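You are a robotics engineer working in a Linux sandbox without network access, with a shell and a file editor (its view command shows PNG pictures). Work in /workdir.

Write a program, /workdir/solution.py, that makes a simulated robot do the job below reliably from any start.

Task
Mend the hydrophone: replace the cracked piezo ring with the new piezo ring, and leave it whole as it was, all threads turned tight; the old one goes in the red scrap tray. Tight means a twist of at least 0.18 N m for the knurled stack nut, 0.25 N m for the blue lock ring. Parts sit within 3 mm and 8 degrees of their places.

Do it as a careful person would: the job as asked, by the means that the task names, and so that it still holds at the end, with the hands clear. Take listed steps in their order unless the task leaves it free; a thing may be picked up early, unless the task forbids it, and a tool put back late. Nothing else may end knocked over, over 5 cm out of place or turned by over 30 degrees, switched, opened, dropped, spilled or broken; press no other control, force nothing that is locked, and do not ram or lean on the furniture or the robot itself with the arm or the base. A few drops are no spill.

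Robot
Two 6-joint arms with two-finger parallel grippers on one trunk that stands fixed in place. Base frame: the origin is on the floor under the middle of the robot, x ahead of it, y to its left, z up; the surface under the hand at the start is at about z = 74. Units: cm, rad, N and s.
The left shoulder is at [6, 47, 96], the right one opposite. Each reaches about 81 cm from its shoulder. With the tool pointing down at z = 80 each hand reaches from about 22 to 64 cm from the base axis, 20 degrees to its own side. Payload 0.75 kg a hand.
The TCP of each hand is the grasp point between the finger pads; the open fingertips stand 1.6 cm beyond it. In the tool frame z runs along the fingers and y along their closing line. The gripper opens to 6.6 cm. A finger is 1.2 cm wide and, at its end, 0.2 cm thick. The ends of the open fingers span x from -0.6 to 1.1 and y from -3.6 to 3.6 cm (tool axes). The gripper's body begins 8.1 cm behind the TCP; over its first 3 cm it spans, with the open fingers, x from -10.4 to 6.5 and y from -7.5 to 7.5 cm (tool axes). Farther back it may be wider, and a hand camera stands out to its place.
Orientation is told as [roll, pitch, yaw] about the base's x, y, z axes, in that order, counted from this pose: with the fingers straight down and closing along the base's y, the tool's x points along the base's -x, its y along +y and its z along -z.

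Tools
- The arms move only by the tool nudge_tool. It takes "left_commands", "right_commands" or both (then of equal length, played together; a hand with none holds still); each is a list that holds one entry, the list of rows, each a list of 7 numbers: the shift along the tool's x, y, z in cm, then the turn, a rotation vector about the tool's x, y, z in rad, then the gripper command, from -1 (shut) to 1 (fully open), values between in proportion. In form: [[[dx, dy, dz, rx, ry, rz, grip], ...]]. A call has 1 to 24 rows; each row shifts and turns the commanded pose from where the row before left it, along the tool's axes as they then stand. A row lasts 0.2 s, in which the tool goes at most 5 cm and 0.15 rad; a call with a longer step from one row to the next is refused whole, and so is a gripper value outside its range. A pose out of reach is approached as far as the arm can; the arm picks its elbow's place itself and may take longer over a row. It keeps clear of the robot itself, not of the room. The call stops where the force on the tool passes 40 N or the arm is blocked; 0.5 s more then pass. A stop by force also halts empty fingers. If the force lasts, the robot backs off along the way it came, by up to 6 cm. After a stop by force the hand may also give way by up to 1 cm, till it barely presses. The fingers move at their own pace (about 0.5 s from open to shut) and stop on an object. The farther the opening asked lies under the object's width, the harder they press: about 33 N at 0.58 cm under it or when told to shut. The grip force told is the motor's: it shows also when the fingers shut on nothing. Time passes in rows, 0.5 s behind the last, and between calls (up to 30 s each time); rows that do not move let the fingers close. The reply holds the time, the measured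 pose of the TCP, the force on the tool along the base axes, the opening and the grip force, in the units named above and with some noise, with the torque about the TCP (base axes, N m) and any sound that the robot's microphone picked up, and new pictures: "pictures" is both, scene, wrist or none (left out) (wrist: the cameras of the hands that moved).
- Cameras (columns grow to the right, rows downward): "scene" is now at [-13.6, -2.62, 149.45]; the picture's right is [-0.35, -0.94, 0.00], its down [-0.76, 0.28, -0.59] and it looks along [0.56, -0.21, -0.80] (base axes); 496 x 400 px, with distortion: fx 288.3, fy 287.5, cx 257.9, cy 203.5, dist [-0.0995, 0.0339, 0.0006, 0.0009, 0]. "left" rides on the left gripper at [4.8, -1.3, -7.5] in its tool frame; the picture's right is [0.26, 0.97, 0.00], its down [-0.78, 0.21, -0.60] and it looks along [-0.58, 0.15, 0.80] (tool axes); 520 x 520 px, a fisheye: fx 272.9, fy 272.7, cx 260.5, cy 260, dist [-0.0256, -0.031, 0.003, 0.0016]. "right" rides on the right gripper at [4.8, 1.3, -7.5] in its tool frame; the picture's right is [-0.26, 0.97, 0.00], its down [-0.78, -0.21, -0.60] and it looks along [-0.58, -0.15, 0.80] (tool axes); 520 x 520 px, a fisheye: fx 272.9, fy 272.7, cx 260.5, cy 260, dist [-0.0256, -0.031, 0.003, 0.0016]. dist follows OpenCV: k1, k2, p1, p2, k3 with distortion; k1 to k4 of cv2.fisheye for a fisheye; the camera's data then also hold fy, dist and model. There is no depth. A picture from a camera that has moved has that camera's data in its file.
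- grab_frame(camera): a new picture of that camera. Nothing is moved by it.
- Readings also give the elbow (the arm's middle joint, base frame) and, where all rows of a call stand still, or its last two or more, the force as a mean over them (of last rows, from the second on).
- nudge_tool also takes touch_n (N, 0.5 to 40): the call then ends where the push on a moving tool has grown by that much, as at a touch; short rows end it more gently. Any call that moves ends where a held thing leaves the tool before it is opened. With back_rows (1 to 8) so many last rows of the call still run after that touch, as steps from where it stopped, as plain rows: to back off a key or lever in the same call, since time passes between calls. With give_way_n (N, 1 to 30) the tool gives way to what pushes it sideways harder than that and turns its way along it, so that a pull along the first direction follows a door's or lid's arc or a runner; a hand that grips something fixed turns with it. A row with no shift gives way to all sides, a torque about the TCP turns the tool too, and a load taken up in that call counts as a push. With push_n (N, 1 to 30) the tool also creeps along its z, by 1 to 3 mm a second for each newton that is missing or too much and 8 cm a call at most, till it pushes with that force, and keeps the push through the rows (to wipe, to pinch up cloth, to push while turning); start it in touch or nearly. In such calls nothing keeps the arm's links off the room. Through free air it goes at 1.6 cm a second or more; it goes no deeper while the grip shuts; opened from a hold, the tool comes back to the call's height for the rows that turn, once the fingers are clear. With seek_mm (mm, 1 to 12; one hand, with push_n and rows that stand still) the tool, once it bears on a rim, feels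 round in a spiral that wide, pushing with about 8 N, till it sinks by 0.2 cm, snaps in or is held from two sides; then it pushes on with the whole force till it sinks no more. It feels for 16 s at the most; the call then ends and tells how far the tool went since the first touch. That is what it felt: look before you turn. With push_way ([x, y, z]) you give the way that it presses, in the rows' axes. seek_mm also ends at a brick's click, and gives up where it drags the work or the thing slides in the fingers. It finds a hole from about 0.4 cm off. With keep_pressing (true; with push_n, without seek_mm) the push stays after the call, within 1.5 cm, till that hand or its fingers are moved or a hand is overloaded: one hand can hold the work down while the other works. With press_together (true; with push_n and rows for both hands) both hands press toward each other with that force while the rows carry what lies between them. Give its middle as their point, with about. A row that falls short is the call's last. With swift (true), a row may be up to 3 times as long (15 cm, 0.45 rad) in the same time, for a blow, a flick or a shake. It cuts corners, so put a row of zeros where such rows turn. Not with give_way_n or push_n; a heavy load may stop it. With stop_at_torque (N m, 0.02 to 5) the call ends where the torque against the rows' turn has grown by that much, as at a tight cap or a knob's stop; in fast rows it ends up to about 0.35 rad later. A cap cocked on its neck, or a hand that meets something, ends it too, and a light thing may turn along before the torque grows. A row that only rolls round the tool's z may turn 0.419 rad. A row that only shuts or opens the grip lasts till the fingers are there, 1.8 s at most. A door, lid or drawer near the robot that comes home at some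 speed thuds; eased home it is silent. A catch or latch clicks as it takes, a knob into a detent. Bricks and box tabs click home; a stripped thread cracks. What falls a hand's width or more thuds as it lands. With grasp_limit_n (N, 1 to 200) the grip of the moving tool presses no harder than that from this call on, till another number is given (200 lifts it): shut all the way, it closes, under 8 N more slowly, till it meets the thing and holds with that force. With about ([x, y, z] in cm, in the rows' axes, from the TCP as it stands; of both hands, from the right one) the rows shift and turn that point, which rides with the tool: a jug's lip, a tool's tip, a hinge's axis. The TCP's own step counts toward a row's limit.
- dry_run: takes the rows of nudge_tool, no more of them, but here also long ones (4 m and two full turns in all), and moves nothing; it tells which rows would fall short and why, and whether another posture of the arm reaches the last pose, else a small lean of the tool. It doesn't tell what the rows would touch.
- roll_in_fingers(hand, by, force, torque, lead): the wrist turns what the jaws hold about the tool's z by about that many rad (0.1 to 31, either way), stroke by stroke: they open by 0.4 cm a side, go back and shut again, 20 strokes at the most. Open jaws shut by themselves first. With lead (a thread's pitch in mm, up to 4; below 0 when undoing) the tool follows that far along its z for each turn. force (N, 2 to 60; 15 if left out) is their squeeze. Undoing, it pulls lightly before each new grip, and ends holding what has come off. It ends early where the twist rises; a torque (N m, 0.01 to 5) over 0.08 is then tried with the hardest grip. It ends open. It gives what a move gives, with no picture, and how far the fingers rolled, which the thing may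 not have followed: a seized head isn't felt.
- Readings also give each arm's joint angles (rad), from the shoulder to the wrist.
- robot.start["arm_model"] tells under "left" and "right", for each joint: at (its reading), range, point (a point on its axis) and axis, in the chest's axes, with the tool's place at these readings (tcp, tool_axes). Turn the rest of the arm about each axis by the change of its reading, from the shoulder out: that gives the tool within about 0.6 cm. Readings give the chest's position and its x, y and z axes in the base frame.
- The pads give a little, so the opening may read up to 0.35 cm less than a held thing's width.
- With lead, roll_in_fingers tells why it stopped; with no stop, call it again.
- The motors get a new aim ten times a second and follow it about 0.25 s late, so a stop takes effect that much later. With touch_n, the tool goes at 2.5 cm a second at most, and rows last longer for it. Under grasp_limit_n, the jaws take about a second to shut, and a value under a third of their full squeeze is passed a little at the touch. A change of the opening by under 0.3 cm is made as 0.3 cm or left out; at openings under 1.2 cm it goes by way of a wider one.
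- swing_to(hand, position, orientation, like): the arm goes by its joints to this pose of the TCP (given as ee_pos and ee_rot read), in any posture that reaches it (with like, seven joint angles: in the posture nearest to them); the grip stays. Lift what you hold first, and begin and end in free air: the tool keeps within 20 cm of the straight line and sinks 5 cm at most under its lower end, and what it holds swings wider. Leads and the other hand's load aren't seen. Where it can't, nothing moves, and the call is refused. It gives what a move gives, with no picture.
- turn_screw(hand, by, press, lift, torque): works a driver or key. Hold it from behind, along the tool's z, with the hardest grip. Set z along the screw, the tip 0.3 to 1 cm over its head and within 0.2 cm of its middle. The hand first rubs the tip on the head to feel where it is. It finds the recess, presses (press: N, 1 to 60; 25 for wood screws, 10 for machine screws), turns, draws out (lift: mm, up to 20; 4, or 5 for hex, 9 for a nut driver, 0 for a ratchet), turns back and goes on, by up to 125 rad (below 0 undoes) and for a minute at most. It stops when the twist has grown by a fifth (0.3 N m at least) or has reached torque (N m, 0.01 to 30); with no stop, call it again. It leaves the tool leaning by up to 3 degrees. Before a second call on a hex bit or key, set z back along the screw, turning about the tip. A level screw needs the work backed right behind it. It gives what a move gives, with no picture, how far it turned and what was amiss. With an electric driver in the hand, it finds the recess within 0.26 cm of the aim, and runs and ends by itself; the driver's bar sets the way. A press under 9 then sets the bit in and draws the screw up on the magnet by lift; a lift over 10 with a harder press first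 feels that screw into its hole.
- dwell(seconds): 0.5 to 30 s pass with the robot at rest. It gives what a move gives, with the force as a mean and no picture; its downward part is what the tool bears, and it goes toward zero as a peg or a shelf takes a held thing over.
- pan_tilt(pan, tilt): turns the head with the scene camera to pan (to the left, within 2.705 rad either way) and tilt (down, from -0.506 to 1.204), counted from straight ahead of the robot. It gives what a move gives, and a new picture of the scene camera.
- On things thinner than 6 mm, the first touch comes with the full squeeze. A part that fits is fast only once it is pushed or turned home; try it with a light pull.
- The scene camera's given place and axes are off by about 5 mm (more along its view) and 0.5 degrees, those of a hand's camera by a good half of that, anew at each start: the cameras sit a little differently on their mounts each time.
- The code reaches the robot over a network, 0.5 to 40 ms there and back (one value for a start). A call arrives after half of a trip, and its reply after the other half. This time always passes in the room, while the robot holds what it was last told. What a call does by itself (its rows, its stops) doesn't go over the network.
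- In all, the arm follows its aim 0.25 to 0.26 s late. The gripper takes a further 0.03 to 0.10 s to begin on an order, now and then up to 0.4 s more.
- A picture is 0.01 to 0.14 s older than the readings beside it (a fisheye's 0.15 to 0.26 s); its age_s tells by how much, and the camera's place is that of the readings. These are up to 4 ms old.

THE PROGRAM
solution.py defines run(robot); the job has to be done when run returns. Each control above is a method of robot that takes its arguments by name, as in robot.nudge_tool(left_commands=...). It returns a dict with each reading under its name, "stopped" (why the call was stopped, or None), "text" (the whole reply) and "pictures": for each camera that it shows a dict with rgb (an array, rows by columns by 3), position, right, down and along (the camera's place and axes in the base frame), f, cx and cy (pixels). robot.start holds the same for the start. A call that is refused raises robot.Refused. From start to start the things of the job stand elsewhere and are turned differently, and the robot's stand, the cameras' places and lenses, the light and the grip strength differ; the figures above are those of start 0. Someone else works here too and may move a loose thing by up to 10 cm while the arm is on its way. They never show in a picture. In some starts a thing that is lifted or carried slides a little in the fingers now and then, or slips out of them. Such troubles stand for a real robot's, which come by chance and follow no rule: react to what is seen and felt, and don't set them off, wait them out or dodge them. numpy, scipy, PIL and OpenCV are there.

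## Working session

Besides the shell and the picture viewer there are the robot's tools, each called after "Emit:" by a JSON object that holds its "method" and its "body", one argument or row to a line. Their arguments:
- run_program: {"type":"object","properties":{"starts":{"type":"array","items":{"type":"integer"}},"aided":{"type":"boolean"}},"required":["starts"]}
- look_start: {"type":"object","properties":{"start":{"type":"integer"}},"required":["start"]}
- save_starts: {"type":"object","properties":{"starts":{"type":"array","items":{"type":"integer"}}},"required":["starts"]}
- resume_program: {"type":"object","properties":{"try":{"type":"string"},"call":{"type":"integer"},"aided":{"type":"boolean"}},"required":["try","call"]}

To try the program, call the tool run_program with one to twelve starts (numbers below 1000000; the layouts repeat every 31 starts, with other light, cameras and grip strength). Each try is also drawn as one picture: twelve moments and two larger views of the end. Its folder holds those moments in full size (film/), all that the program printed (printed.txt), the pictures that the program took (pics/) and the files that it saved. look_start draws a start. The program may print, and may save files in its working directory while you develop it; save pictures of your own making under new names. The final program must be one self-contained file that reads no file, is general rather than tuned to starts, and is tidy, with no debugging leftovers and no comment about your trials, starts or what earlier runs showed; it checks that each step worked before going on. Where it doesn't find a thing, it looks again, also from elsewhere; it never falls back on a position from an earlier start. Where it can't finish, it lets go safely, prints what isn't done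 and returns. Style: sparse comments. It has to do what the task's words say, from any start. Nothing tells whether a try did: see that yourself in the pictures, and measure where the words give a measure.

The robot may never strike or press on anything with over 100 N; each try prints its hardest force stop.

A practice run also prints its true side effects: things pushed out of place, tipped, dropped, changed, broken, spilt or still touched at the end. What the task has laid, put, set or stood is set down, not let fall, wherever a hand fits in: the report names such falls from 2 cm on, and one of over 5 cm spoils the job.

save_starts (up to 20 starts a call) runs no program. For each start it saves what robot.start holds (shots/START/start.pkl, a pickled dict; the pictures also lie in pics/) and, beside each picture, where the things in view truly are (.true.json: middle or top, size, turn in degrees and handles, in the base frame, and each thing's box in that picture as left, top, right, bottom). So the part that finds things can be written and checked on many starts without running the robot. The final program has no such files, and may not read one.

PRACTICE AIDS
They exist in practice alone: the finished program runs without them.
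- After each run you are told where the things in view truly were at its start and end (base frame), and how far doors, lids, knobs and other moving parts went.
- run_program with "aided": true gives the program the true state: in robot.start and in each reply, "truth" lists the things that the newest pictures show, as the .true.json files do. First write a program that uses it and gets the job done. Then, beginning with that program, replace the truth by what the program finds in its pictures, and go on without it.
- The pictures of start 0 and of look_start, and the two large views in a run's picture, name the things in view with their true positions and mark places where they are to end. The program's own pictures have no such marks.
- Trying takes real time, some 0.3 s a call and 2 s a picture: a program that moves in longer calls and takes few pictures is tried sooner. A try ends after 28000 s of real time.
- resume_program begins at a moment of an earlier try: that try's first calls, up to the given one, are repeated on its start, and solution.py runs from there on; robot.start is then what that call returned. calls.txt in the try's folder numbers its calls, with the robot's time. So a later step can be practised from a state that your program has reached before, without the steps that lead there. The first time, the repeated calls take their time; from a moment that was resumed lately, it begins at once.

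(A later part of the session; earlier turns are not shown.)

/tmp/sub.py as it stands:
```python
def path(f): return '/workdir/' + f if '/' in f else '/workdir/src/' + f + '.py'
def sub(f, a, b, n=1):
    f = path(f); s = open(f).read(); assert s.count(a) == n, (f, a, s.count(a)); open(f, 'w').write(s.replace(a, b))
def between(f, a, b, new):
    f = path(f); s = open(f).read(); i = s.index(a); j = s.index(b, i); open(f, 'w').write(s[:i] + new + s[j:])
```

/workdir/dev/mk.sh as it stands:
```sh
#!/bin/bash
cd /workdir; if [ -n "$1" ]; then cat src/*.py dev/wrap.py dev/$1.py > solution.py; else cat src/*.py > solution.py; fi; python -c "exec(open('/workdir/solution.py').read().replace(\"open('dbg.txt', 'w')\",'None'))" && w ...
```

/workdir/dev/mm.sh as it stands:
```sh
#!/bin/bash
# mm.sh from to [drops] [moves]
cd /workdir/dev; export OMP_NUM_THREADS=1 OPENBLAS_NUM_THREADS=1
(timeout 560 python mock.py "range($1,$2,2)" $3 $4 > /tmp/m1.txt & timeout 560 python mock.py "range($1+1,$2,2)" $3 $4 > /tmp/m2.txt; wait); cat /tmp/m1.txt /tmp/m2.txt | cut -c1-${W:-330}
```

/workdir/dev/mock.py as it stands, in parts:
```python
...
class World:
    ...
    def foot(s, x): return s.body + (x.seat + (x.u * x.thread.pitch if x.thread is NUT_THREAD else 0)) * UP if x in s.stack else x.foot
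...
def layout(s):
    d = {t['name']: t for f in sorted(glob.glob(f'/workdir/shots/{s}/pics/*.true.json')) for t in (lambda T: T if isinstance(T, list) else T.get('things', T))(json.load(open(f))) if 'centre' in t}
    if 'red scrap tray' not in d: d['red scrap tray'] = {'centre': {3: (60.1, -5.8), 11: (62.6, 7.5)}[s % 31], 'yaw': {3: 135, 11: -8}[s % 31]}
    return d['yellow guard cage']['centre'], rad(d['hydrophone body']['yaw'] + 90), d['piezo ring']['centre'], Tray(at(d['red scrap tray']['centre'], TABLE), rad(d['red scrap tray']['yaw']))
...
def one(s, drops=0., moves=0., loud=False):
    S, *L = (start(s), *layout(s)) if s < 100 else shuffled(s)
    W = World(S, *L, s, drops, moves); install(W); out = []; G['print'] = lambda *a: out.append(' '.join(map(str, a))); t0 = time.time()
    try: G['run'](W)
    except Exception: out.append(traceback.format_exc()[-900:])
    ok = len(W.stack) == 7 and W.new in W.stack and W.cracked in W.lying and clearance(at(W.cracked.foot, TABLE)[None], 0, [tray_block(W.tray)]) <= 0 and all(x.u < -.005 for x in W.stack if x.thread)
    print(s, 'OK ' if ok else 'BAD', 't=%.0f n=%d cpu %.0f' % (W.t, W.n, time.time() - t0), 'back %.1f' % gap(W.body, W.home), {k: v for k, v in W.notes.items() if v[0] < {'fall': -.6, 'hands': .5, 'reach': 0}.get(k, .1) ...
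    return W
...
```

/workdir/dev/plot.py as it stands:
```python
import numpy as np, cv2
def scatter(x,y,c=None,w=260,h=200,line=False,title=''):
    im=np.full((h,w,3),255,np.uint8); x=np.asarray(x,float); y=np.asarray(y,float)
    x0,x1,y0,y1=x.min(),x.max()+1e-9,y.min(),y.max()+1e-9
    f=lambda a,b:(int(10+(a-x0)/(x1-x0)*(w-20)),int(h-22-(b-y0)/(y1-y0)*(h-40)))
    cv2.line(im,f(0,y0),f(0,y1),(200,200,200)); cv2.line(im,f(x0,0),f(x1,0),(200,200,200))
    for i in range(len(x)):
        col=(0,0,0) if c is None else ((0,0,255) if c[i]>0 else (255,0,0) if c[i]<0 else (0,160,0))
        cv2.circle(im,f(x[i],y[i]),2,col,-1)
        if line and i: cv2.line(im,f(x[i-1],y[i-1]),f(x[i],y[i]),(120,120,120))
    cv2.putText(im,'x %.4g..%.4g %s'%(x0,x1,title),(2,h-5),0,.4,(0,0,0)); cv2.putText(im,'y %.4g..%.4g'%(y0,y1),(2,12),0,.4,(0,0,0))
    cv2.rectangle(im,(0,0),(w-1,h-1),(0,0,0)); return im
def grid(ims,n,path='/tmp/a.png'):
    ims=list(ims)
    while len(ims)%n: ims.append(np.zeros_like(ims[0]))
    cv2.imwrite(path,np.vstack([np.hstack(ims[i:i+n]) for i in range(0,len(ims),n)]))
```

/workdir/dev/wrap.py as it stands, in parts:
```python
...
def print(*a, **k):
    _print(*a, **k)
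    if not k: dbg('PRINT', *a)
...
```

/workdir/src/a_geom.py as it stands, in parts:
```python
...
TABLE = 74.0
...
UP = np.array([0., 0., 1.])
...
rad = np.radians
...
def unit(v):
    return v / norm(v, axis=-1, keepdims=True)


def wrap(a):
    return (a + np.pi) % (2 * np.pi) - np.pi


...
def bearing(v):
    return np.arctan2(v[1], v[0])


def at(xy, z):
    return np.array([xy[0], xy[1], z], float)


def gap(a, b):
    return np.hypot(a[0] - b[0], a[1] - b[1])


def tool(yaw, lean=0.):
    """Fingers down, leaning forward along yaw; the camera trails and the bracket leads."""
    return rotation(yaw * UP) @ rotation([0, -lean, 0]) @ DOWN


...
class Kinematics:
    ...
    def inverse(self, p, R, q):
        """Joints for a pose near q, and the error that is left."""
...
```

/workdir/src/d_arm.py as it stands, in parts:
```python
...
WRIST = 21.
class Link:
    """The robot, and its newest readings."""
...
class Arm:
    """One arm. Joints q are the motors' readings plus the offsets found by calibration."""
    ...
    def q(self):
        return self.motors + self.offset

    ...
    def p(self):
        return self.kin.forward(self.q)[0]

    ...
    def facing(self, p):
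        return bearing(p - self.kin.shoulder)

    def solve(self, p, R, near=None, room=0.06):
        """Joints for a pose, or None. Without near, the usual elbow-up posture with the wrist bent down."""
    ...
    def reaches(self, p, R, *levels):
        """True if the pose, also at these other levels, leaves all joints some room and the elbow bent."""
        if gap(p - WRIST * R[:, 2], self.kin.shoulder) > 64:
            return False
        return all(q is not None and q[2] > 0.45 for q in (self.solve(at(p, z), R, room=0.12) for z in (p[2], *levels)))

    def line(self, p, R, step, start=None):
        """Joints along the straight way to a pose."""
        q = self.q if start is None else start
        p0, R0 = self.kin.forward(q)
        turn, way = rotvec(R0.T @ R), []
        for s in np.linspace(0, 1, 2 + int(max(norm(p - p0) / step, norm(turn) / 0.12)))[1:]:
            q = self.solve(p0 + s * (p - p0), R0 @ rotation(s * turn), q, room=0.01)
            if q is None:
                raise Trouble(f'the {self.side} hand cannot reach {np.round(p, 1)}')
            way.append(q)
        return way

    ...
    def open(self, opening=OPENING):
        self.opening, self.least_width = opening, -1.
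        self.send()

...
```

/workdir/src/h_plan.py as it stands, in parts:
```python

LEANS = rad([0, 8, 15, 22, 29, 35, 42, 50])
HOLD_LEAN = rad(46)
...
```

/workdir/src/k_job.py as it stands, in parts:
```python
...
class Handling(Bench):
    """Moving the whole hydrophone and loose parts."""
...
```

```bash
cd /workdir/dev; grep -h "joints right" ../runs/04[234]*/dbg.txt | sed -E 's/.*\[([^]]*)\]$/\1/' | awk '{print $2}' | sort -n | awk '{a[NR]=$1} END{print "shoulder offset deg: min",a[1],"5%",a[int(NR*.05)+1],"med",a[int(NR/2)],"95%",a[int(NR*.95)],"max",a[NR]}'; cat > /tmp/r2.py <<'E'
import sys; sys.path.insert(0,'/workdir/dev')
from lib import *
S=start(20)
class Rb:
    start=S
L=Link(Rb); arm=Arm(L,'right')
for d in (70.5,71.3,72.3,73.3,74):
  ring=at(arm.kin.shoulder+d*unit(at((56.4,43.6),0)),TABLE); p=ring+.55*UP
  print('d',d)
  q0=arm.solve(p+5*UP,tool(arm.facing(p),rad(42)),room=-1)
  for lean in rad([42,46,50,54]):
    out=[]
    for sw in (0,.13,.26):
        R=tool(arm.facing(p)+sw,lean); q,m=arm.kin.inverse(p,R,arm.solve(p+12*UP,R,room=-1) if arm.solve(p+12*UP,R,room=-1) is not None else q0)
        out.append('q1 room %.2f elbow %.2f q3 %.2f q4 %.2f'%(1.22-q[1],q[2],q[3],q[4]) if m<.02 else None)
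    print('  ',round(np.degrees(lean)),*out,sep=' | ')
E
python /tmp/r2.py; grep -n "best_pose\b\|best_pose(\|best_poses(\|reaches(" ../src/*.py | cut -c1-170; grep -E "grip #|laid|plan" ../runs/044_start105/dbg.txt | head -4
```

```text
shoulder offset deg: min -0.51 5% -0.4 med -0.12 95% 0.12 max 0.18
d 70.5
   | 42 | q1 room 0.12 elbow 0.93 q3 0.00 q4 0.38 | q1 room 0.11 elbow 0.91 q3 0.28 q4 0.41 | q1 room 0.09 elbow 0.87 q3 0.48 q4 0.48
   | 46 | q1 room 0.14 elbow 1.01 q3 0.00 q4 0.24 | q1 room 0.13 elbow 1.00 q3 0.44 q4 0.28 | q1 room 0.11 elbow 0.96 q3 0.68 q4 0.38
   | 50 | q1 room 0.15 elbow 1.08 q3 0.00 q4 0.12 | q1 room 0.15 elbow 1.07 q3 0.78 q4 0.18 | q1 room 0.13 elbow 1.03 q3 0.98 q4 0.31
   | 54 | q1 room 0.16 elbow 1.14 q3 -0.00 q4 -0.01 | q1 room 0.15 elbow 1.13 q3 1.51 q4 0.14 | q1 room 0.13 elbow 1.09 q3 1.38 q4 0.28
d 71.3
   | 42 | q1 room 0.08 elbow 0.85 q3 0.00 q4 0.42 | q1 room 0.07 elbow 0.83 q3 0.25 q4 0.45 | q1 room 0.05 elbow 0.79 q3 0.44 q4 0.52
   | 46 | q1 room 0.11 elbow 0.95 q3 0.00 q4 0.28 | q1 room 0.10 elbow 0.93 q3 0.39 q4 0.32 | q1 room 0.08 elbow 0.88 q3 0.62 q4 0.41
   | 50 | q1 room 0.12 elbow 1.02 q3 0.00 q4 0.15 | q1 room 0.12 elbow 1.01 q3 0.67 q4 0.21 | q1 room 0.09 elbow 0.96 q3 0.89 q4 0.33
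   | 54 | q1 room 0.13 elbow 1.08 q3 0.00 q4 0.03 | q1 room 0.12 elbow 1.07 q3 1.28 q4 0.14 | q1 room 0.10 elbow 1.02 q3 1.27 q4 0.29
d 72.3
   | 42 | q1 room 0.03 elbow 0.74 q3 0.00 q4 0.48 | q1 room 0.02 elbow 0.72 q3 0.22 q4 0.50 | q1 room -0.01 elbow 0.66 q3 0.40 q4 0.58
   | 46 | q1 room 0.06 elbow 0.85 q3 0.00 q4 0.33 | q1 room 0.05 elbow 0.83 q3 0.34 q4 0.37 | q1 room 0.03 elbow 0.78 q3 0.55 q4 0.46
   | 50 | q1 room 0.08 elbow 0.94 q3 0.00 q4 0.20 | q1 room 0.07 elbow 0.92 q3 0.55 q4 0.25 | q1 room 0.05 elbow 0.87 q3 0.79 q4 0.36
   | 54 | q1 room 0.09 elbow 1.00 q3 0.00 q4 0.07 | q1 room 0.09 elbow 0.99 q3 1.02 q4 0.16 | q1 room 0.06 elbow 0.94 q3 1.13 q4 0.30
d 73.3
   | 42 | q1 room -0.04 elbow 0.60 q3 0.00 q4 0.55 | q1 room -0.06 elbow 0.57 q3 0.20 q4 0.58 | q1 room -0.10 elbow 0.48 q3 0.35 q4 0.66
   | 46 | q1 room 0.01 elbow 0.74 q3 0.00 q4 0.39 | q1 room -0.00 elbow 0.72 q3 0.29 q4 0.42 | q1 room -0.03 elbow 0.65 q3 0.49 q4 0.51
   | 50 | q1 room 0.04 elbow 0.84 q3 0.00 q4 0.25 | q1 room 0.03 elbow 0.82 q3 0.46 q4 0.29 | q1 room 0.00 elbow 0.76 q3 0.69 q4 0.40
   | 54 | q1 room 0.05 elbow 0.92 q3 0.00 q4 0.12 | q1 room 0.04 elbow 0.90 q3 0.81 q4 0.19 | q1 room 0.02 elbow 0.84 q3 0.99 q4 0.33
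d 74
   | 42 | q1 room -0.11 elbow 0.46 q3 0.00 q4 0.62 | q1 room -0.13 elbow 0.42 q3 0.18 q4 0.66 | None
   | 46 | q1 room -0.04 elbow 0.64 q3 0.00 q4 0.44 | q1 room -0.05 elbow 0.62 q3 0.26 q4 0.47 | q1 room -0.09 elbow 0.54 q3 0.44 q4 0.57
   | 50 | q1 room 0.00 elbow 0.76 q3 0.00 q4 0.29 | q1 room -0.01 elbow 0.74 q3 0.40 q4 0.33 | q1 room -0.04 elbow 0.67 q3 0.63 q4 0.44
   | 54 | q1 room 0.02 elbow 0.85 q3 0.00 q4 0.15 | q1 room 0.01 elbow 0.83 q3 0.68 q4 0.22 | q1 room -0.02 elbow 0.77 q3 0.90 q4 0.35
../src/d_arm.py:99:    def reaches(self, p, R, *levels):
../src/h_plan.py:12:def best_pose(arm, p, lean, blocks, opening):
../src/h_plan.py:18:        if room[i] > 0 and arm.reaches(p, poses[i], CRUISE + p[2] - TABLE):
../src/h_plan.py:23:def best_poses(arms, points, blocks, opening=HAND_OPENING):
../src/h_plan.py:29:                rooms, poses = zip(*[best_pose(arm, p, lean, blocks, opening) for p in points])
../src/h_plan.py:82:    picker, poses = best_poses(arms, [ring + 0.4 * UP], surroundings(mat, ring[0] + 3) + tray_walls(tray))
../src/h_plan.py:103:                if np.cos(way - worker.facing(station)) > 0.7 or not all(holder.reaches(p, R) for p, R in hand):
../src/j_job.py:71:            if arm.reaches(p, R):
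../src/j_job.py:83:            if arm.reaches(p, R):
../src/j_job.py:207:            yield next(p for p in nearer if arm.reaches(p, R)), R
../src/j_job.py:224:                if self.holder.reaches(p, R) and clearance(*hand_balls(p, R, OPENING), self.blocks()) > 2]
../src/k_job.py:42:                  and all(arm.reaches(p, R, CRUISE + 1.5) for p in points)), None)
../src/k_job.py:97:        if best_pose(self.worker, part.foot + part.grip, 0., blocks, part.opening)[0] < room:
../src/k_job.py:225:            if best_pose(self.worker, place + part.grip, 0., blocks, part.opening)[0] > 0.3:
../src/k_job.py:233:        return best_poses(arms, [p + part.grip for p in points], blocks, part.opening)
../src/k_job.py:282:            return clearance(*hand_balls(p, R, part.opening), blocks) > 0 and arm.reaches(p, R, CRUISE + 3)
../src/k_job.py:340:            R = best_pose(self.worker, spot + part.grip, 0., self.blocks(), part.opening)[1]
../src/k_job.py:354:            R = best_pose(self.worker, part.foot + part.grip, 0., self.blocks(but=part), part.opening)[1]
../src/m_job.py:117:            if arm.reaches(at(beside, CRUISE) + part.grip, tool(yaw)):
   plan right [37. -8. 74.] -97 2.0 via [37.25 -8.08 74.  ] spots [ 48.5 -13.5] [ 48.5 -23.5] [ 47.25 -29.75] [ 42.25 -23.5 ] [ 38.5  -17.25] [ 41.   -29.75] [ 36.   -22.25] [ 34.75 -28.5 ]
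   grip #35 r [37.65 -8.   78.42] yaw 22 F [-2.4, -2.9, 0.1] T [0.06, -0.12, -0.03] w 5.6
   grip #68 r [61.51 -5.96 74.69] yaw 21 F [-1.4, -2.7, 0.8] T [0.04, -0.09, -0.01] w 2.62
   laid new piezo ring [ 35.05 -28.23  74.  ]
```

```bash
cd /workdir; cat > /tmp/fix.py <<'E'
exec(open('/tmp/sub.py').read())
between('d_arm', '    def reaches(', '    def line(', '''    def reaches(self, p, R, *levels):
        """True if the pose, also at these other levels, leaves all joints some room and the elbow bent."""
        if gap(p - WRIST * R[:, 2], self.kin.shoulder) > 64:
            return False
        own_side = p[1] * self.kin.shoulder[1] > 0  # far out there, the other arm is no help
        room = np.interp(gap(p, self.kin.shoulder), (70, 73.5), (0.12, 0.015)) if own_side else 0.12
        return all(q is not None and q[2] > 0.45 for q in (self.solve(at(p, z), R, room=room) for z in (p[2], *levels)))

''')
sub('h_plan', '35, 42, 50])', '35, 42, 46, 50])')
E
python /tmp/fix.py; cat > /tmp/m20.py <<'E'
import sys; sys.path.insert(0,'/workdir/dev')
import mock
from mock import *
body,gl,ring,tray=layout(20); print(body,ring,tray)
for d in eval(sys.argv[1]):
    r=at(ring,74)+(d-71.3)*unit(at((56.4,43.6),0))
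    mock.layout=lambda s:(body,gl,r,tray)
    f=Handling.__dict__['pick']
    def pk(j,arm,part,R,f=f):
        if part.foot[0]>58: sys.stdout.write('  pick lean %.0f swing %.0f\n'%(np.degrees(np.arccos(-R[2,2])),np.degrees(wrap(bearing(R[:,2])-arm.facing(part.foot)))))
        return f(j,arm,part,R)
    Handling.pick=pk; print(d,end=' '); one(20); Handling.pick=f
E
cd dev; export OMP_NUM_THREADS=1; (python /tmp/m20.py "(70.3,71.3,72.3,73.3)" > /tmp/a.txt 2>&1 & python /tmp/m20.py "(70.8,71.8,72.8,73.8)" > /tmp/b.txt 2>&1; wait); cat /tmp/a.txt /tmp/b.txt | cut -c1-300
```

```text
[34.6, -7.3, 82.7] [62.4, -3.4, 74.7] Tray(middle=array([51.8, 10.4, 74. ]), angle=np.float64(0.3665191429188092))
70.3   pick lean 42 swing -7
20 OK  t=752 n=477 cpu 13 back 0.0 {'room': (-1.17, 66, 'pick>grasp>close_on>land>settle')}
71.3   pick lean 42 swing 0
20 OK  t=753 n=478 cpu 11 back 0.0 {'room': (-1.78, 66, 'pick>grasp>close_on>land>settle')}
72.3   pick lean 46 swing -7
20 OK  t=753 n=478 cpu 10 back 0.0 {'room': (-1.9, 66, 'pick>grasp>close_on>land>settle')}
73.3   pick lean 50 swing -7
20 OK  t=753 n=478 cpu 10 back 0.0 {'room': (-1.9, 66, 'pick>grasp>close_on>land>settle')}
[34.6, -7.3, 82.7] [62.4, -3.4, 74.7] Tray(middle=array([51.8, 10.4, 74. ]), angle=np.float64(0.3665191429188092))
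70.8   pick lean 42 swing -7
20 OK  t=753 n=478 cpu 13 back 0.0 {'room': (-1.44, 66, 'pick>grasp>close_on>land>settle')}
71.8   pick lean 46 swing -7
20 OK  t=753 n=478 cpu 10 back 0.0 {'room': (-1.9, 66, 'pick>grasp>close_on>land>settle')}
72.8   pick lean 46 swing 0
20 OK  t=753 n=478 cpu 12 back 0.0 {'room': (-1.9, 66, 'pick>grasp>close_on>land>settle')}
73.8 20 BAD t=144 n=116 cpu 5 back 0.0 {} TA: the new piezo ring is out of reach. Stopped: the new piezo ring is out of reach.
```

```bash
cd /workdir; W=150 dev/mm.sh 0 20 0 0; cd dev; python mock.py "[30]" | cut -c1-200; cd ..; dev/mk.sh; awk 'length>120{print FNR": "length}' solution.py; diff solution.py old/solution_046.py
```

```text
0 OK  t=780 n=493 cpu 18 back 0.0 {}
2 OK  t=771 n=488 cpu 10 back 0.0 {}
4 OK  t=775 n=489 cpu 10 back 0.0 {}
6 OK  t=802 n=504 cpu 13 back 0.0 {}
8 OK  t=786 n=492 cpu 11 back 0.0 {}
10 OK  t=770 n=492 cpu 9 back 0.0 {}
12 OK  t=737 n=469 cpu 9 back 0.0 {'room': (-0.07, 65, '')}
14 OK  t=746 n=468 cpu 11 back 0.0 {}
16 OK  t=810 n=499 cpu 14 back 0.0 {}
18 OK  t=786 n=495 cpu 14 back 0.0 {}
1 OK  t=699 n=432 cpu 9 back 0.0 {}
3 OK  t=679 n=428 cpu 10 back 0.0 {'room': (-2.45, 74, 'pick>grasp>close_on>land>settle')}
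5 OK  t=723 n=450 cpu 10 back 0.0 {}
7 OK  t=693 n=431 cpu 8 back 0.0 {}
9 OK  t=697 n=437 cpu 12 back 0.1 {'load': (-0.02, 307, '')}
11 OK  t=665 n=419 cpu 9 back 0.0 {'room': (-1.35, 389, 'clear_away>scrap>carry>lay>shift'), 'hands': (-0.5, 314, 'put_on>tighten>stroke>land>settle')
13 OK  t=643 n=405 cpu 9 back 0.0 {}
15 OK  t=656 n=420 cpu 9 back 0.1 {}
17 OK  t=682 n=425 cpu 8 back 0.0 {}
19 OK  t=718 n=443 cpu 10 back 0.0 {}
2123 solution.py
487,489c487
<         own_side = p[1] * self.kin.shoulder[1] > 0  # far out there, the other arm is no help
<         room = np.interp(gap(p, self.kin.shoulder), (70, 73.5), (0.12, 0.015)) if own_side else 0.12
<         return all(q is not None and q[2] > 0.45 for q in (self.solve(at(p, z), R, room=room) for z in (p[2], *levels)))
---
>         return all(q is not None and q[2] > 0.45 for q in (self.solve(at(p, z), R, room=0.12) for z in (p[2], *levels)))
893c891
< LEANS = rad([0, 8, 15, 22, 29, 35, 42, 46, 50])
---
> LEANS = rad([0, 8, 15, 22, 29, 35, 42, 50])
Traceback (most recent call last):
  File "/workdir/dev/mock.py", line 158, in <module>
    for s in eval(sys.argv[1]): one(s, *map(float, sys.argv[2:]))
                                ~~~^^^^^^^^^^^^^^^^^^^^^^^^^^^^^^
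  File "/workdir/dev/mock.py", line 150, in one
    S, *L = (start(s), *layout(s)) if s < 100 else shuffled(s)
                        ~~~~~~^^^
  File "/workdir/dev/mock.py", line 140, in layout
    if 'red scrap tray' not in d: d['red scrap tray'] = {'centre': {3: (60.1, -5.8), 11: (62.6, 7.5)}[s % 31], 'yaw': {3: 135, 11: -8}[s % 31]}
                                                                   ~~~~~~~~~~~~~~~~~~~~~~~~~~~~~~~~~~^^^^^^^^
KeyError: 30
```

Emit:
{"method": "run_program", "body": {
  "starts": [124,127,128,130,131,133,135,137,140,154,51,82]
}}

```text
start 124: the program ran to its end; ended at 1005 s after 539 calls; force stops 0; side effects: none; picture: runs/048_start124/film.png
truly, at the start (base frame, cm): hydrophone body middle [52.9, -15.7, 79.5], turned -88.0 degrees; piezo ring middle [43.4, -1.0, 74.7], turned -155.0 degrees; yellow guard cage middle [52.1, -15.7, 82.7], turned -88.0 degrees; black hydrophone cap middle [52.1, -15.7, 82.3], turned -88.0 degrees; blue lock ring middle [52.1, -15.7, 78.9], turned -88.0 degrees; red scrap tray top [53.3, 1.7, 74.4], turned 165.0 degrees; red scrap tray middle [53.3, 1.7, 75.2], turned 165.0 degrees; white jack plug middle [34.4, 31.9, 74.7], turned 177.0 degrees; yellow jack plug middle [38.1, 31.9, 74.7], turned 177.0 degrees; microphone foot middle [36.1, -37.9, 76.4], turned -80.0 degrees; red jack plug middle [41.8, 31.9, 74.7], turned 177.0 degrees; microphone foot middle [43.1, -37.9, 76.4], turned -105.0 degrees; blue jack plug middle [45.5, 31.9, 74.7], turned 177.0 degrees; green jack plug middle [49.2, 31.9, 74.7], turned 177.0 degrees; microphone foot middle [50.1, -37.9, 76.4], turned -65.0 degrees; pink piezo washer middle [36.1, -46.1, 74.4], turned -90.0 degrees
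truly, at the end (base frame, cm): hydrophone body middle [51.7, -14.7, 79.5], turned -86.0 degrees; yellow guard cage middle [50.9, -14.8, 82.7], turned -61.0 degrees; black hydrophone cap middle [51.0, -14.7, 82.3], turned -59.0 degrees; blue lock ring middle [51.0, -14.7, 78.9], turned 37.0 degrees; cracked piezo ring middle [53.2, 2.1, 75.1], turned -15.0 degrees; red scrap tray top [53.3, 1.7, 74.4], turned 165.0 degrees; microphone foot middle [36.1, -37.9, 76.4], turned -80.0 degrees; white jack plug middle [34.4, 31.9, 74.7], turned 177.0 degrees; pink piezo washer middle [36.1, -46.1, 74.4], turned -90.0 degrees; yellow jack plug middle [38.1, 31.9, 74.7], turned 177.0 degrees; microphone foot middle [43.1, -37.9, 76.4], turned -105.0 degrees; red jack plug middle [41.8, 31.9, 74.7], turned 177.0 degrees; pink piezo washer middle [43.1, -46.1, 74.4], turned -90.0 degrees; black weight middle [36.1, -54.3, 74.5], turned -90.0 degrees; blue jack plug middle [45.5, 31.9, 74.7], turned 177.0 degrees; brass weight middle [43.1, -54.3, 74.5], turned -90.0 degrees
The hydrophone is mended.

start 127: the program ran to its end; ended at 1017 s after 540 calls; force stops 0; side effects: none; picture: runs/048_start127/film.png
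truly, at the start (base frame, cm): hydrophone body middle [47.5, -17.8, 79.5], turned -114.0 degrees; piezo ring middle [66.4, -20.4, 74.7], turned -15.0 degrees; yellow guard cage middle [46.8, -17.5, 82.7], turned -114.0 degrees; black hydrophone cap middle [46.8, -17.5, 82.3], turned -114.0 degrees; blue lock ring middle [46.8, -17.5, 78.9], turned -114.0 degrees; red scrap tray top [60.1, -5.8, 74.4], turned 135.0 degrees; white jack plug middle [34.4, 16.9, 74.7], turned 177.0 degrees; yellow jack plug middle [38.1, 16.9, 74.7], turned 177.0 degrees; red jack plug middle [41.8, 16.9, 74.7], turned 177.0 degrees; blue jack plug middle [45.5, 16.9, 74.7], turned 177.0 degrees; green jack plug middle [49.2, 16.9, 74.7], turned 177.0 degrees; microphone foot middle [43.1, -52.9, 76.4], turned -105.0 degrees; microphone foot middle [50.1, -52.9, 76.4], turned -65.0 degrees; microphone foot middle [36.1, -52.9, 76.4], turned -80.0 degrees; red scrap tray middle [60.1, -5.8, 75.2], turned 135.0 degrees; pink piezo washer middle [43.1, -61.1, 74.4], turned -90.0 degrees
truly, at the end (base frame, cm): hydrophone body middle [46.8, -16.8, 79.5], turned -114.0 degrees; brass electrode middle [46.1, -16.5, 81.3], turned -15.0 degrees; piezo ring middle [46.1, -16.5, 82.4], turned -135.0 degrees; green insulator middle [46.1, -16.5, 83.6], turned -135.0 degrees; yellow guard cage middle [46.1, -16.4, 82.7], turned -87.0 degrees; black hydrophone cap middle [46.1, -16.5, 82.3], turned -86.0 degrees; blue lock ring middle [46.1, -16.5, 78.9], turned 9.0 degrees; cracked piezo ring middle [60.4, -5.2, 75.1], turned 29.0 degrees; red scrap tray top [60.1, -5.8, 74.4], turned 135.0 degrees; microphone foot middle [36.1, -52.9, 76.4], turned -80.0 degrees; microphone foot middle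 [43.1, -52.9, 76.4], turned -105.0 degrees; pink piezo washer middle [36.1, -61.1, 74.4], turned -90.0 degrees; white jack plug middle [34.4, 16.9, 74.7], turned 177.0 degrees; microphone foot middle [50.1, -52.9, 76.4], turned -65.0 degrees; yellow jack plug middle [38.1, 16.9, 74.7], turned 177.0 degrees; pink piezo washer middle [43.1, -61.1, 74.4], turned -90.0 degrees
The hydrophone is mended.

start 128: the program ran to its end; ended at 976 s after 528 calls; force stops 0; side effects: none; picture: runs/048_start128/film.png
truly, at the start (base frame, cm): hydrophone body middle [37.8, 8.5, 79.5], turned -102.0 degrees; piezo ring middle [50.9, 2.1, 74.7], turned -35.0 degrees; yellow guard cage middle [37.1, 8.7, 82.7], turned -102.0 degrees; black hydrophone cap middle [37.1, 8.7, 82.3], turned -102.0 degrees; blue lock ring middle [37.1, 8.7, 78.9], turned -102.0 degrees; red scrap tray top [42.4, -5.7, 74.4], turned -95.0 degrees; red scrap tray middle [42.4, -5.7, 75.2], turned -95.0 degrees; white jack plug middle [29.4, 26.9, 74.7], turned 177.0 degrees; yellow jack plug middle [33.1, 26.9, 74.7], turned 177.0 degrees; red jack plug middle [36.8, 26.9, 74.7], turned 177.0 degrees; blue jack plug middle [40.5, 26.9, 74.7], turned 177.0 degrees; green jack plug middle [44.2, 26.9, 74.7], turned 177.0 degrees
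truly, at the end (base frame, cm): hydrophone body middle [37.7, 8.6, 79.5], turned -102.0 degrees; yellow guard cage middle [36.9, 8.8, 82.7], turned -76.0 degrees; black hydrophone cap middle [36.9, 8.8, 82.3], turned -73.0 degrees; blue lock ring middle [36.9, 8.8, 78.9], turned 26.0 degrees; cracked piezo ring middle [42.3, -5.6, 75.1], turned -55.0 degrees; red scrap tray top [42.4, -5.7, 74.4], turned -95.0 degrees; microphone foot middle [31.1, -42.9, 76.4], turned -80.0 degrees; microphone foot middle [38.1, -42.9, 76.4], turned -105.0 degrees; pink piezo washer middle [31.1, -51.1, 74.4], turned -90.0 degrees; microphone foot middle [45.1, -42.9, 76.4], turned -65.0 degrees; pink piezo washer middle [38.1, -51.1, 74.4], turned -90.0 degrees; white jack plug middle [29.4, 26.9, 74.7], turned 177.0 degrees; yellow jack plug middle [33.1, 26.9, 74.7], turned 177.0 degrees; red jack plug middle [36.8, 26.9, 74.7], turned 177.0 degrees; blue jack plug middle [40.5, 26.9, 74.7], turned 177.0 degrees; pink piezo washer middle [45.1, -51.1, 74.4], turned -90.0 degrees
The hydrophone is mended.

start 130: the program ran to its end; ended at 1104 s after 616 calls; force stops 0; side effects: none; picture: runs/048_start130/film.png
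truly, at the start (base frame, cm): hydrophone body middle [37.1, 17.1, 79.5], turned -28.0 degrees; piezo ring middle [54.7, -1.6, 74.7], turned 124.0 degrees; yellow guard cage middle [36.7, 16.4, 82.7], turned -28.0 degrees; black hydrophone cap middle [36.7, 16.4, 82.3], turned -28.0 degrees; blue lock ring middle [36.7, 16.4, 78.9], turned -28.0 degrees; red scrap tray top [50.6, 12.3, 74.4], turned 179.0 degrees; red scrap tray middle [50.6, 12.3, 75.2], turned 179.0 degrees; yellow jack plug middle [33.1, 31.9, 74.7], turned 177.0 degrees; red jack plug middle [36.8, 31.9, 74.7], turned 177.0 degrees; white jack plug middle [29.4, 31.9, 74.7], turned 177.0 degrees; blue jack plug middle [40.5, 31.9, 74.7], turned 177.0 degrees; green jack plug middle [44.2, 31.9, 74.7], turned 177.0 degrees; microphone foot middle [38.1, -37.8, 76.4], turned -105.0 degrees; microphone foot middle [31.1, -37.8, 76.4], turned -80.0 degrees; microphone foot middle [45.1, -37.8, 76.4], turned -65.0 degrees
truly, at the end (base frame, cm): hydrophone body middle [36.4, 16.4, 79.5], turned -28.0 degrees; yellow guard cage middle [36.0, 15.7, 82.7], turned 37.0 degrees; black hydrophone cap middle [36.0, 15.7, 82.3], turned 13.0 degrees; blue lock ring middle [36.0, 15.7, 78.9], turned 126.0 degrees; cracked piezo ring middle [51.1, 11.9, 75.1], turned -39.0 degrees; red scrap tray top [50.7, 12.3, 74.4], turned 179.0 degrees; microphone foot middle [31.1, -37.8, 76.4], turned -80.0 degrees; microphone foot middle [38.1, -37.8, 76.4], turned -105.0 degrees; pink piezo washer middle [31.1, -46.0, 74.4], turned -90.0 degrees; white jack plug middle [29.4, 31.9, 74.7], turned 177.0 degrees; yellow jack plug middle [33.1, 31.9, 74.7], turned 177.0 degrees; pink piezo washer middle [38.1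, -46.0, 74.4], turned -90.0 degrees; red jack plug middle [36.8, 31.9, 74.7], turned 177.0 degrees; blue jack plug middle [40.5, 31.9, 74.7], turned 177.0 degrees; microphone foot middle [45.1, -37.8, 76.4], turned -65.0 degrees; black weight middle [31.1, -54.2, 74.5], turned -90.0 degrees
Trying again: the yellow cage could not be gripped to turn it.
Trying again: the left hand was stopped at [35.6 -2.2 90.4]: out of reach.
The hydrophone is mended.

start 131: the program ran to its end; ended at 1099 s after 589 calls; force stops 0; side effects: none; picture: runs/048_start131/film.png
truly, at the start (base frame, cm): hydrophone body middle [38.5, 9.8, 79.5], turned -128.0 degrees; piezo ring middle [49.1, 7.4, 74.7], turned 36.0 degrees; yellow guard cage middle [37.9, 10.2, 82.7], turned -128.0 degrees; black hydrophone cap middle [37.9, 10.2, 82.3], turned -128.0 degrees; blue lock ring middle [37.9, 10.2, 78.9], turned -128.0 degrees; red scrap tray top [53.6, -8.2, 74.4], turned 178.0 degrees; white jack plug middle [34.4, 21.9, 74.7], turned 177.0 degrees; yellow jack plug middle [38.1, 21.9, 74.7], turned 177.0 degrees; red jack plug middle [41.8, 21.9, 74.7], turned 177.0 degrees; blue jack plug middle [45.5, 21.9, 74.7], turned 177.0 degrees; green jack plug middle [49.2, 21.9, 74.7], turned 177.0 degrees; red scrap tray middle [53.6, -8.2, 75.2], turned 178.0 degrees
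truly, at the end (base frame, cm): hydrophone body middle [38.1, 9.9, 79.5], turned -127.0 degrees; yellow guard cage middle [37.4, 10.3, 82.7], turned -101.0 degrees; black hydrophone cap middle [37.5, 10.3, 82.3], turned -89.0 degrees; blue lock ring middle [37.5, 10.3, 78.9], turned 3.0 degrees; cracked piezo ring middle [53.5, -7.6, 75.1], turned 57.0 degrees; red scrap tray top [53.7, -8.1, 74.4], turned 178.0 degrees; microphone foot middle [36.1, -47.9, 76.4], turned -80.0 degrees; microphone foot middle [43.1, -47.9, 76.4], turned -105.0 degrees; pink piezo washer middle [36.1, -56.1, 74.4], turned -90.0 degrees; white jack plug middle [34.4, 21.9, 74.7], turned 177.0 degrees; microphone foot middle [50.1, -47.9, 76.4], turned -65.0 degrees; pink piezo washer middle [43.1, -56.1, 74.4], turned -90.0 degrees; yellow jack plug middle [38.1, 21.9, 74.7], turned 177.0 degrees; red jack plug middle [41.8, 21.9, 74.7], turned 177.0 degrees; blue jack plug middle [45.5, 21.9, 74.7], turned 177.0 degrees; black weight middle [36.1, -64.3, 74.5], turned -90.0 degrees
Trying again: the right hand lost its load at [ 46.7 -18.   87.9].
Trying again: the right hand lost its load at [ 40.7 -19.5  86.7].
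The hydrophone is mended.

start 133: the program ran to its end; ended at 948 s after 525 calls; force stops 0; side effects: none; picture: runs/048_start133/film.png
truly, at the start (base frame, cm): hydrophone body middle [45.7, -13.3, 79.5], turned -51.0 degrees; piezo ring middle [54.4, -10.1, 74.7], turned -134.0 degrees; yellow guard cage middle [45.1, -13.8, 82.7], turned -51.0 degrees; black hydrophone cap middle [45.1, -13.8, 82.3], turned -51.0 degrees; blue lock ring middle [45.1, -13.8, 78.9], turned -51.0 degrees; red scrap tray top [43.1, 13.1, 74.4], turned 119.0 degrees; red scrap tray middle [43.1, 13.1, 75.2], turned 119.0 degrees; white jack plug middle [29.4, 26.9, 74.7], turned 177.0 degrees; yellow jack plug middle [33.1, 26.9, 74.7], turned 177.0 degrees; microphone foot middle [31.1, -42.8, 76.4], turned -80.0 degrees; microphone foot middle [38.1, -42.8, 76.4], turned -105.0 degrees; red jack plug middle [36.8, 26.9, 74.7], turned 177.0 degrees; microphone foot middle [45.1, -42.8, 76.4], turned -65.0 degrees; blue jack plug middle [40.5, 26.9, 74.7], turned 177.0 degrees; green jack plug middle [44.2, 26.9, 74.7], turned 177.0 degrees; pink piezo washer middle [31.1, -51.0, 74.4], turned -90.0 degrees
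truly, at the end (base frame, cm): hydrophone body middle [44.9, -12.5, 79.5], turned -50.0 degrees; yellow guard cage middle [44.4, -13.0, 82.7], turned -23.0 degrees; black hydrophone cap middle [44.4, -13.0, 82.3], turned -29.0 degrees; blue lock ring middle [44.4, -13.0, 78.9], turned 79.0 degrees; cracked piezo ring middle [43.4, 12.7, 75.1], turned 24.0 degrees; red scrap tray top [43.1, 13.1, 74.4], turned 119.0 degrees; microphone foot middle [31.1, -42.8, 76.4], turned -80.0 degrees; microphone foot middle [38.1, -42.8, 76.4], turned -105.0 degrees; white jack plug middle [29.4, 26.9, 74.7], turned 177.0 degrees; pink piezo washer middle [31.1, -51.0, 74.4], turned -90.0 degrees; yellow jack plug middle [33.1, 26.9, 74.7], turned 177.0 degrees; microphone foot middle [45.1, -42.8, 76.4], turned -65.0 degrees; red jack plug middle [36.8, 26.9, 74.7], turned 177.0 degrees; pink piezo washer middle [38.1, -51.0, 74.4], turned -90.0 degrees; blue jack plug middle [40.5, 26.9, 74.7], turned 177.0 degrees; pink piezo washer middle [45.1, -51.0, 74.4], turned -90.0 degrees
The hydrophone is mended.

start 135: the program ran to its end; ended at 939 s after 514 calls; force stops 0; side effects: none; picture: runs/048_start135/film.png
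truly, at the start (base frame, cm): hydrophone body middle [40.6, 1.1, 79.5], turned -79.0 degrees; piezo ring middle [31.9, 13.9, 74.7], turned -65.0 degrees; yellow guard cage middle [39.9, 0.9, 82.7], turned -79.0 degrees; black hydrophone cap middle [39.9, 0.9, 82.3], turned -79.0 degrees; blue lock ring middle [39.9, 0.9, 78.9], turned -79.0 degrees; red scrap tray top [61.8, 7.4, 74.4], turned -8.0 degrees; microphone foot middle [38.1, -32.9, 76.4], turned -105.0 degrees; microphone foot middle [31.1, -32.9, 76.4], turned -80.0 degrees; microphone foot middle [45.1, -32.9, 76.4], turned -65.0 degrees; pink piezo washer middle [38.1, -41.1, 74.4], turned -90.0 degrees; pink piezo washer middle [31.1, -41.1, 74.4], turned -90.0 degrees; pink piezo washer middle [45.1, -41.1, 74.4], turned -90.0 degrees; brass weight middle [38.1, -49.3, 74.5], turned -90.0 degrees; white jack plug middle [29.4, 36.9, 74.7], turned 177.0 degrees; black weight middle [31.1, -49.3, 74.5], turned -90.0 degrees; yellow jack plug middle [33.1, 36.9, 74.7], turned 177.0 degrees
truly, at the end (base frame, cm): hydrophone body middle [39.7, 0.6, 79.5], turned -82.0 degrees; yellow guard cage middle [38.9, 0.5, 82.7], turned -122.0 degrees; black hydrophone cap middle [38.9, 0.5, 82.3], turned -114.0 degrees; blue lock ring middle [38.9, 0.5, 78.9], turned -26.0 degrees; cracked piezo ring middle [62.7, 6.9, 75.1], turned -93.0 degrees; red scrap tray top [61.9, 7.4, 74.4], turned -8.0 degrees; white jack plug middle [29.4, 36.9, 74.7], turned 177.0 degrees; yellow jack plug middle [33.1, 36.9, 74.7], turned 177.0 degrees; pink piezo washer middle [31.1, -41.1, 74.4], turned -90.0 degrees; red jack plug middle [36.8, 36.9, 74.7], turned 177.0 degrees; microphone foot middle [31.1, -32.9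, 76.4], turned -80.0 degrees; pink piezo washer middle [38.1, -41.1, 74.4], turned -90.0 degrees; blue jack plug middle [40.5, 36.9, 74.7], turned 177.0 degrees; black weight middle [31.1, -49.3, 74.5], turned -90.0 degrees; microphone foot middle [38.1, -32.9, 76.4], turned -105.0 degrees; brass weight middle [38.1, -49.3, 74.5], turned -90.0 degrees
The hydrophone is mended.

start 137: the program ran to its end; ended at 944 s after 519 calls; force stops 0; side effects: none; picture: runs/048_start137/film.png
truly, at the start (base frame, cm): hydrophone body middle [45.4, -16.8, 79.5], turned -6.0 degrees; piezo ring middle [40.4, 6.3, 74.7], turned 157.0 degrees; yellow guard cage middle [45.3, -17.5, 82.7], turned -6.0 degrees; black hydrophone cap middle [45.3, -17.5, 82.3], turned -6.0 degrees; blue lock ring middle [45.3, -17.5, 78.9], turned -6.0 degrees; red scrap tray top [55.7, -5.1, 74.4], turned 173.0 degrees; yellow jack plug middle [33.1, 16.9, 74.7], turned 177.0 degrees; red jack plug middle [36.8, 16.9, 74.7], turned 177.0 degrees; white jack plug middle [29.4, 16.9, 74.7], turned 177.0 degrees; blue jack plug middle [40.5, 16.9, 74.7], turned 177.0 degrees; green jack plug middle [44.2, 16.9, 74.7], turned 177.0 degrees; microphone foot middle [31.1, -52.9, 76.4], turned -80.0 degrees; red scrap tray middle [55.7, -5.1, 75.2], turned 173.0 degrees; microphone foot middle [38.1, -52.9, 76.4], turned -105.0 degrees; microphone foot middle [45.1, -52.9, 76.4], turned -65.0 degrees; pink piezo washer middle [31.1, -61.1, 74.4], turned -90.0 degrees
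truly, at the end (base frame, cm): hydrophone body middle [44.5, -15.7, 79.5], turned -7.0 degrees; brass electrode middle [44.5, -16.4, 81.3], turned -7.0 degrees; piezo ring middle [44.5, -16.4, 82.4], turned -7.0 degrees; green insulator middle [44.5, -16.4, 83.6], turned -22.0 degrees; yellow guard cage middle [44.4, -16.4, 82.7], turned 18.0 degrees; black hydrophone cap middle [44.4, -16.4, 82.3], turned 21.0 degrees; blue lock ring middle [44.4, -16.4, 78.9], turned 107.0 degrees; cracked piezo ring middle [55.8, -4.8, 75.1], turned 40.0 degrees; red scrap tray top [55.7, -5.1, 74.4], turned 173.0 degrees; microphone foot middle [31.1, -52.9, 76.4], turned -80.0 degrees; microphone foot middle [38.1, -52.9, 76.4], turned -105.0 degrees; microphone foot middle [45.1, -52.9, 76.4], turned -65.0 degrees; pink piezo washer middle [31.1, -61.1, 74.4], turned -90.0 degrees; pink piezo washer middle [38.1, -61.1, 74.4], turned -90.0 degrees; white jack plug middle [29.4, 16.9, 74.7], turned 177.0 degrees; yellow jack plug middle [33.1, 16.9, 74.7], turned 177.0 degrees
The hydrophone is mended.

start 140: the program ran to its end; ended at 1057 s after 577 calls; force stops 0; side effects: none; picture: runs/048_start140/film.png
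truly, at the start (base frame, cm): hydrophone body middle [52.3, -9.5, 79.5], turned -127.0 degrees; piezo ring middle [38.9, 10.3, 74.7], turned 31.0 degrees; yellow guard cage middle [51.7, -9.1, 82.7], turned -127.0 degrees; black hydrophone cap middle [51.7, -9.1, 82.3], turned -127.0 degrees; blue lock ring middle [51.7, -9.1, 78.9], turned -127.0 degrees; red scrap tray top [58.0, 19.6, 74.4], turned -115.0 degrees; microphone foot middle [36.1, -37.9, 76.4], turned -80.0 degrees; microphone foot middle [43.1, -37.9, 76.4], turned -105.0 degrees; microphone foot middle [50.1, -37.9, 76.4], turned -65.0 degrees; white jack plug middle [34.4, 31.9, 74.7], turned 177.0 degrees; yellow jack plug middle [38.1, 31.9, 74.7], turned 177.0 degrees; red jack plug middle [41.8, 31.9, 74.7], turned 177.0 degrees; pink piezo washer middle [36.1, -46.1, 74.4], turned -90.0 degrees; blue jack plug middle [45.5, 31.9, 74.7], turned 177.0 degrees; pink piezo washer middle [43.1, -46.1, 74.4], turned -90.0 degrees; red scrap tray middle [58.0, 19.6, 75.2], turned -115.0 degrees
truly, at the end (base frame, cm): hydrophone body middle [51.2, -8.3, 79.5], turned -128.0 degrees; yellow guard cage middle [50.6, -7.9, 82.7], turned -86.0 degrees; black hydrophone cap middle [50.6, -7.9, 82.3], turned -93.0 degrees; blue lock ring middle [50.6, -7.9, 78.9], turned 8.0 degrees; cracked piezo ring middle [58.7, 19.0, 75.1], turned -144.0 degrees; red scrap tray top [58.0, 19.6, 74.4], turned -115.0 degrees; microphone foot middle [36.1, -37.9, 76.4], turned -80.0 degrees; pink piezo washer middle [36.1, -46.1, 74.4], turned -90.0 degrees; white jack plug middle [34.4, 31.9, 74.7], turned 177.0 degrees; microphone foot middle [43.1, -37.9, 76.4], turned -105.0 degrees; yellow jack plug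 middle [38.1, 31.9, 74.7], turned 177.0 degrees; pink piezo washer middle [43.1, -46.1, 74.4], turned -90.0 degrees; black weight middle [36.1, -54.3, 74.5], turned -90.0 degrees; red jack plug middle [41.8, 31.9, 74.7], turned 177.0 degrees; blue jack plug middle [45.5, 31.9, 74.7], turned 177.0 degrees; brass weight middle [43.1, -54.3, 74.5], turned -90.0 degrees
The hydrophone is mended.

start 154: the program ran to its end; ended at 1120 s after 603 calls; force stops 0; side effects: none; picture: runs/048_start154/film.png
truly, at the start (base frame, cm): hydrophone body middle [48.7, 12.3, 79.5], turned -42.0 degrees; piezo ring middle [54.2, 22.8, 74.7], turned -117.0 degrees; yellow guard cage middle [48.2, 11.7, 82.7], turned -42.0 degrees; black hydrophone cap middle [48.2, 11.7, 82.3], turned -42.0 degrees; blue lock ring middle [48.2, 11.7, 78.9], turned -42.0 degrees; red scrap tray top [61.6, 9.1, 74.4], turned -90.0 degrees; white jack plug middle [34.4, 31.9, 74.7], turned 177.0 degrees; yellow jack plug middle [38.1, 31.9, 74.7], turned 177.0 degrees; red jack plug middle [41.8, 31.9, 74.7], turned 177.0 degrees; blue jack plug middle [45.5, 31.9, 74.7], turned 177.0 degrees; green jack plug middle [49.2, 31.9, 74.7], turned 177.0 degrees
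truly, at the end (base frame, cm): hydrophone body middle [48.0, 11.4, 79.5], turned -42.0 degrees; yellow guard cage middle [47.5, 10.9, 82.7], turned 19.0 degrees; black hydrophone cap middle [47.5, 10.9, 82.3], turned -1.0 degrees; blue lock ring middle [47.5, 10.9, 78.9], turned 119.0 degrees; cracked piezo ring middle [62.3, 8.4, 75.1], turned 110.0 degrees; red scrap tray top [61.6, 9.1, 74.4], turned -90.0 degrees; microphone foot middle [36.1, -37.9, 76.4], turned -80.0 degrees; pink piezo washer middle [36.1, -46.1, 74.4], turned -90.0 degrees; white jack plug middle [34.4, 31.9, 74.7], turned 177.0 degrees; yellow jack plug middle [38.1, 31.9, 74.7], turned 177.0 degrees; microphone foot middle [43.1, -37.9, 76.4], turned -105.0 degrees; red jack plug middle [41.8, 31.9, 74.7], turned 177.0 degrees; pink piezo washer middle [43.1, -46.1, 74.4], turned -90.0 degrees; black weight middle [36.1, -54.3, 74.5], turned -90.0 degrees; blue jack plug middle [45.5, 31.9, 74.7], turned 177.0 degrees; brass weight middle [43.1, -54.3, 74.5], turned -90.0 degrees
Trying again: the yellow cage could not be gripped to turn it.
The hydrophone is mended.

start 51: the program ran to its end; ended at 983 s after 510 calls; force stops 0; side effects: none; picture: runs/048_start51/film.png
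truly, at the start (base frame, cm): hydrophone body middle [35.4, -7.3, 79.5], turned -89.0 degrees; piezo ring middle [62.4, -3.4, 74.7], turned 62.0 degrees; yellow guard cage middle [34.6, -7.3, 82.7], turned -89.0 degrees; black hydrophone cap middle [34.6, -7.3, 82.3], turned -89.0 degrees; blue lock ring middle [34.6, -7.3, 78.9], turned -89.0 degrees; red scrap tray top [51.8, 10.4, 74.4], turned 21.0 degrees; red scrap tray middle [51.8, 10.4, 75.2], turned 21.0 degrees; yellow jack plug middle [33.1, 26.9, 74.7], turned 177.0 degrees; red jack plug middle [36.8, 26.9, 74.7], turned 177.0 degrees; white jack plug middle [29.4, 26.9, 74.7], turned 177.0 degrees; blue jack plug middle [40.5, 26.9, 74.7], turned 177.0 degrees; green jack plug middle [44.2, 26.9, 74.7], turned 177.0 degrees; microphone foot middle [31.1, -42.9, 76.4], turned -80.0 degrees; microphone foot middle [38.1, -42.9, 76.4], turned -105.0 degrees
truly, at the end (base frame, cm): hydrophone body middle [35.5, -8.1, 79.5], turned -88.0 degrees; yellow guard cage middle [34.7, -8.1, 82.7], turned -62.0 degrees; black hydrophone cap middle [34.8, -8.2, 82.3], turned -58.0 degrees; blue lock ring middle [34.8, -8.2, 78.9], turned 29.0 degrees; cracked piezo ring middle [51.5, 10.0, 75.1], turned 38.0 degrees; red scrap tray top [51.8, 10.3, 74.4], turned 21.0 degrees; microphone foot middle [31.1, -42.9, 76.4], turned -80.0 degrees; microphone foot middle [38.1, -42.9, 76.4], turned -105.0 degrees; pink piezo washer middle [31.1, -51.1, 74.4], turned -90.0 degrees; white jack plug middle [29.4, 26.9, 74.7], turned 177.0 degrees; yellow jack plug middle [33.1, 26.9, 74.7], turned 177.0 degrees; pink piezo washer middle [38.1, -51.1, 74.4], turned -90.0 degrees; red jack plug middle [36.8, 26.9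, 74.7], turned 177.0 degrees; microphone foot middle [45.1, -42.9, 76.4], turned -65.0 degrees; blue jack plug middle [40.5, 26.9, 74.7], turned 177.0 degrees; pink piezo washer middle [45.1, -51.1, 74.4], turned -90.0 degrees
The hydrophone is mended.

start 82: the program ran to its end; ended at 995 s after 534 calls; force stops 0; side effects: none; picture: runs/048_start82/film.png
truly, at the start (base frame, cm): hydrophone body middle [35.4, -7.3, 79.5], turned -89.0 degrees; piezo ring middle [62.4, -3.4, 74.7], turned 62.0 degrees; yellow guard cage middle [34.6, -7.3, 82.7], turned -89.0 degrees; black hydrophone cap middle [34.6, -7.3, 82.3], turned -89.0 degrees; blue lock ring middle [34.6, -7.3, 78.9], turned -89.0 degrees; red scrap tray top [51.8, 10.4, 74.4], turned 21.0 degrees; white jack plug middle [29.4, 26.9, 74.7], turned 177.0 degrees; yellow jack plug middle [33.1, 26.9, 74.7], turned 177.0 degrees; microphone foot middle [38.1, -42.9, 76.4], turned -105.0 degrees; microphone foot middle [31.1, -42.9, 76.4], turned -80.0 degrees; red scrap tray middle [51.8, 10.4, 75.2], turned 21.0 degrees; red jack plug middle [36.8, 26.9, 74.7], turned 177.0 degrees; microphone foot middle [45.1, -42.9, 76.4], turned -65.0 degrees; blue jack plug middle [40.5, 26.9, 74.7], turned 177.0 degrees; green jack plug middle [44.2, 26.9, 74.7], turned 177.0 degrees; pink piezo washer middle [38.1, -51.1, 74.4], turned -90.0 degrees
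truly, at the end (base frame, cm): hydrophone body middle [35.3, -7.1, 79.5], turned -88.0 degrees; yellow guard cage middle [34.5, -7.1, 82.7], turned -63.0 degrees; black hydrophone cap middle [34.5, -7.1, 82.3], turned -60.0 degrees; blue lock ring middle [34.5, -7.1, 78.9], turned 30.0 degrees; cracked piezo ring middle [51.8, 10.0, 75.1], turned 23.0 degrees; red scrap tray top [51.8, 10.4, 74.4], turned 21.0 degrees; microphone foot middle [31.1, -42.9, 76.4], turned -80.0 degrees; microphone foot middle [38.1, -42.9, 76.4], turned -105.0 degrees; white jack plug middle [29.4, 26.9, 74.7], turned 177.0 degrees; yellow jack plug middle [33.1, 26.9, 74.7], turned 177.0 degrees; pink piezo washer middle [31.1, -51.1, 74.4], turned -90.0 degrees; red jack plug middle [36.8, 26.9, 74.7], turned 177.0 degrees; pink piezo washer middle [38.1, -51.1, 74.4], turned -90.0 degrees; microphone foot middle [45.1, -42.9, 76.4], turned -65.0 degrees; blue jack plug middle [40.5, 26.9, 74.7], turned 177.0 degrees; green jack plug middle [44.2, 26.9, 74.7], turned 177.0 degrees
The hydrophone is mended.
```

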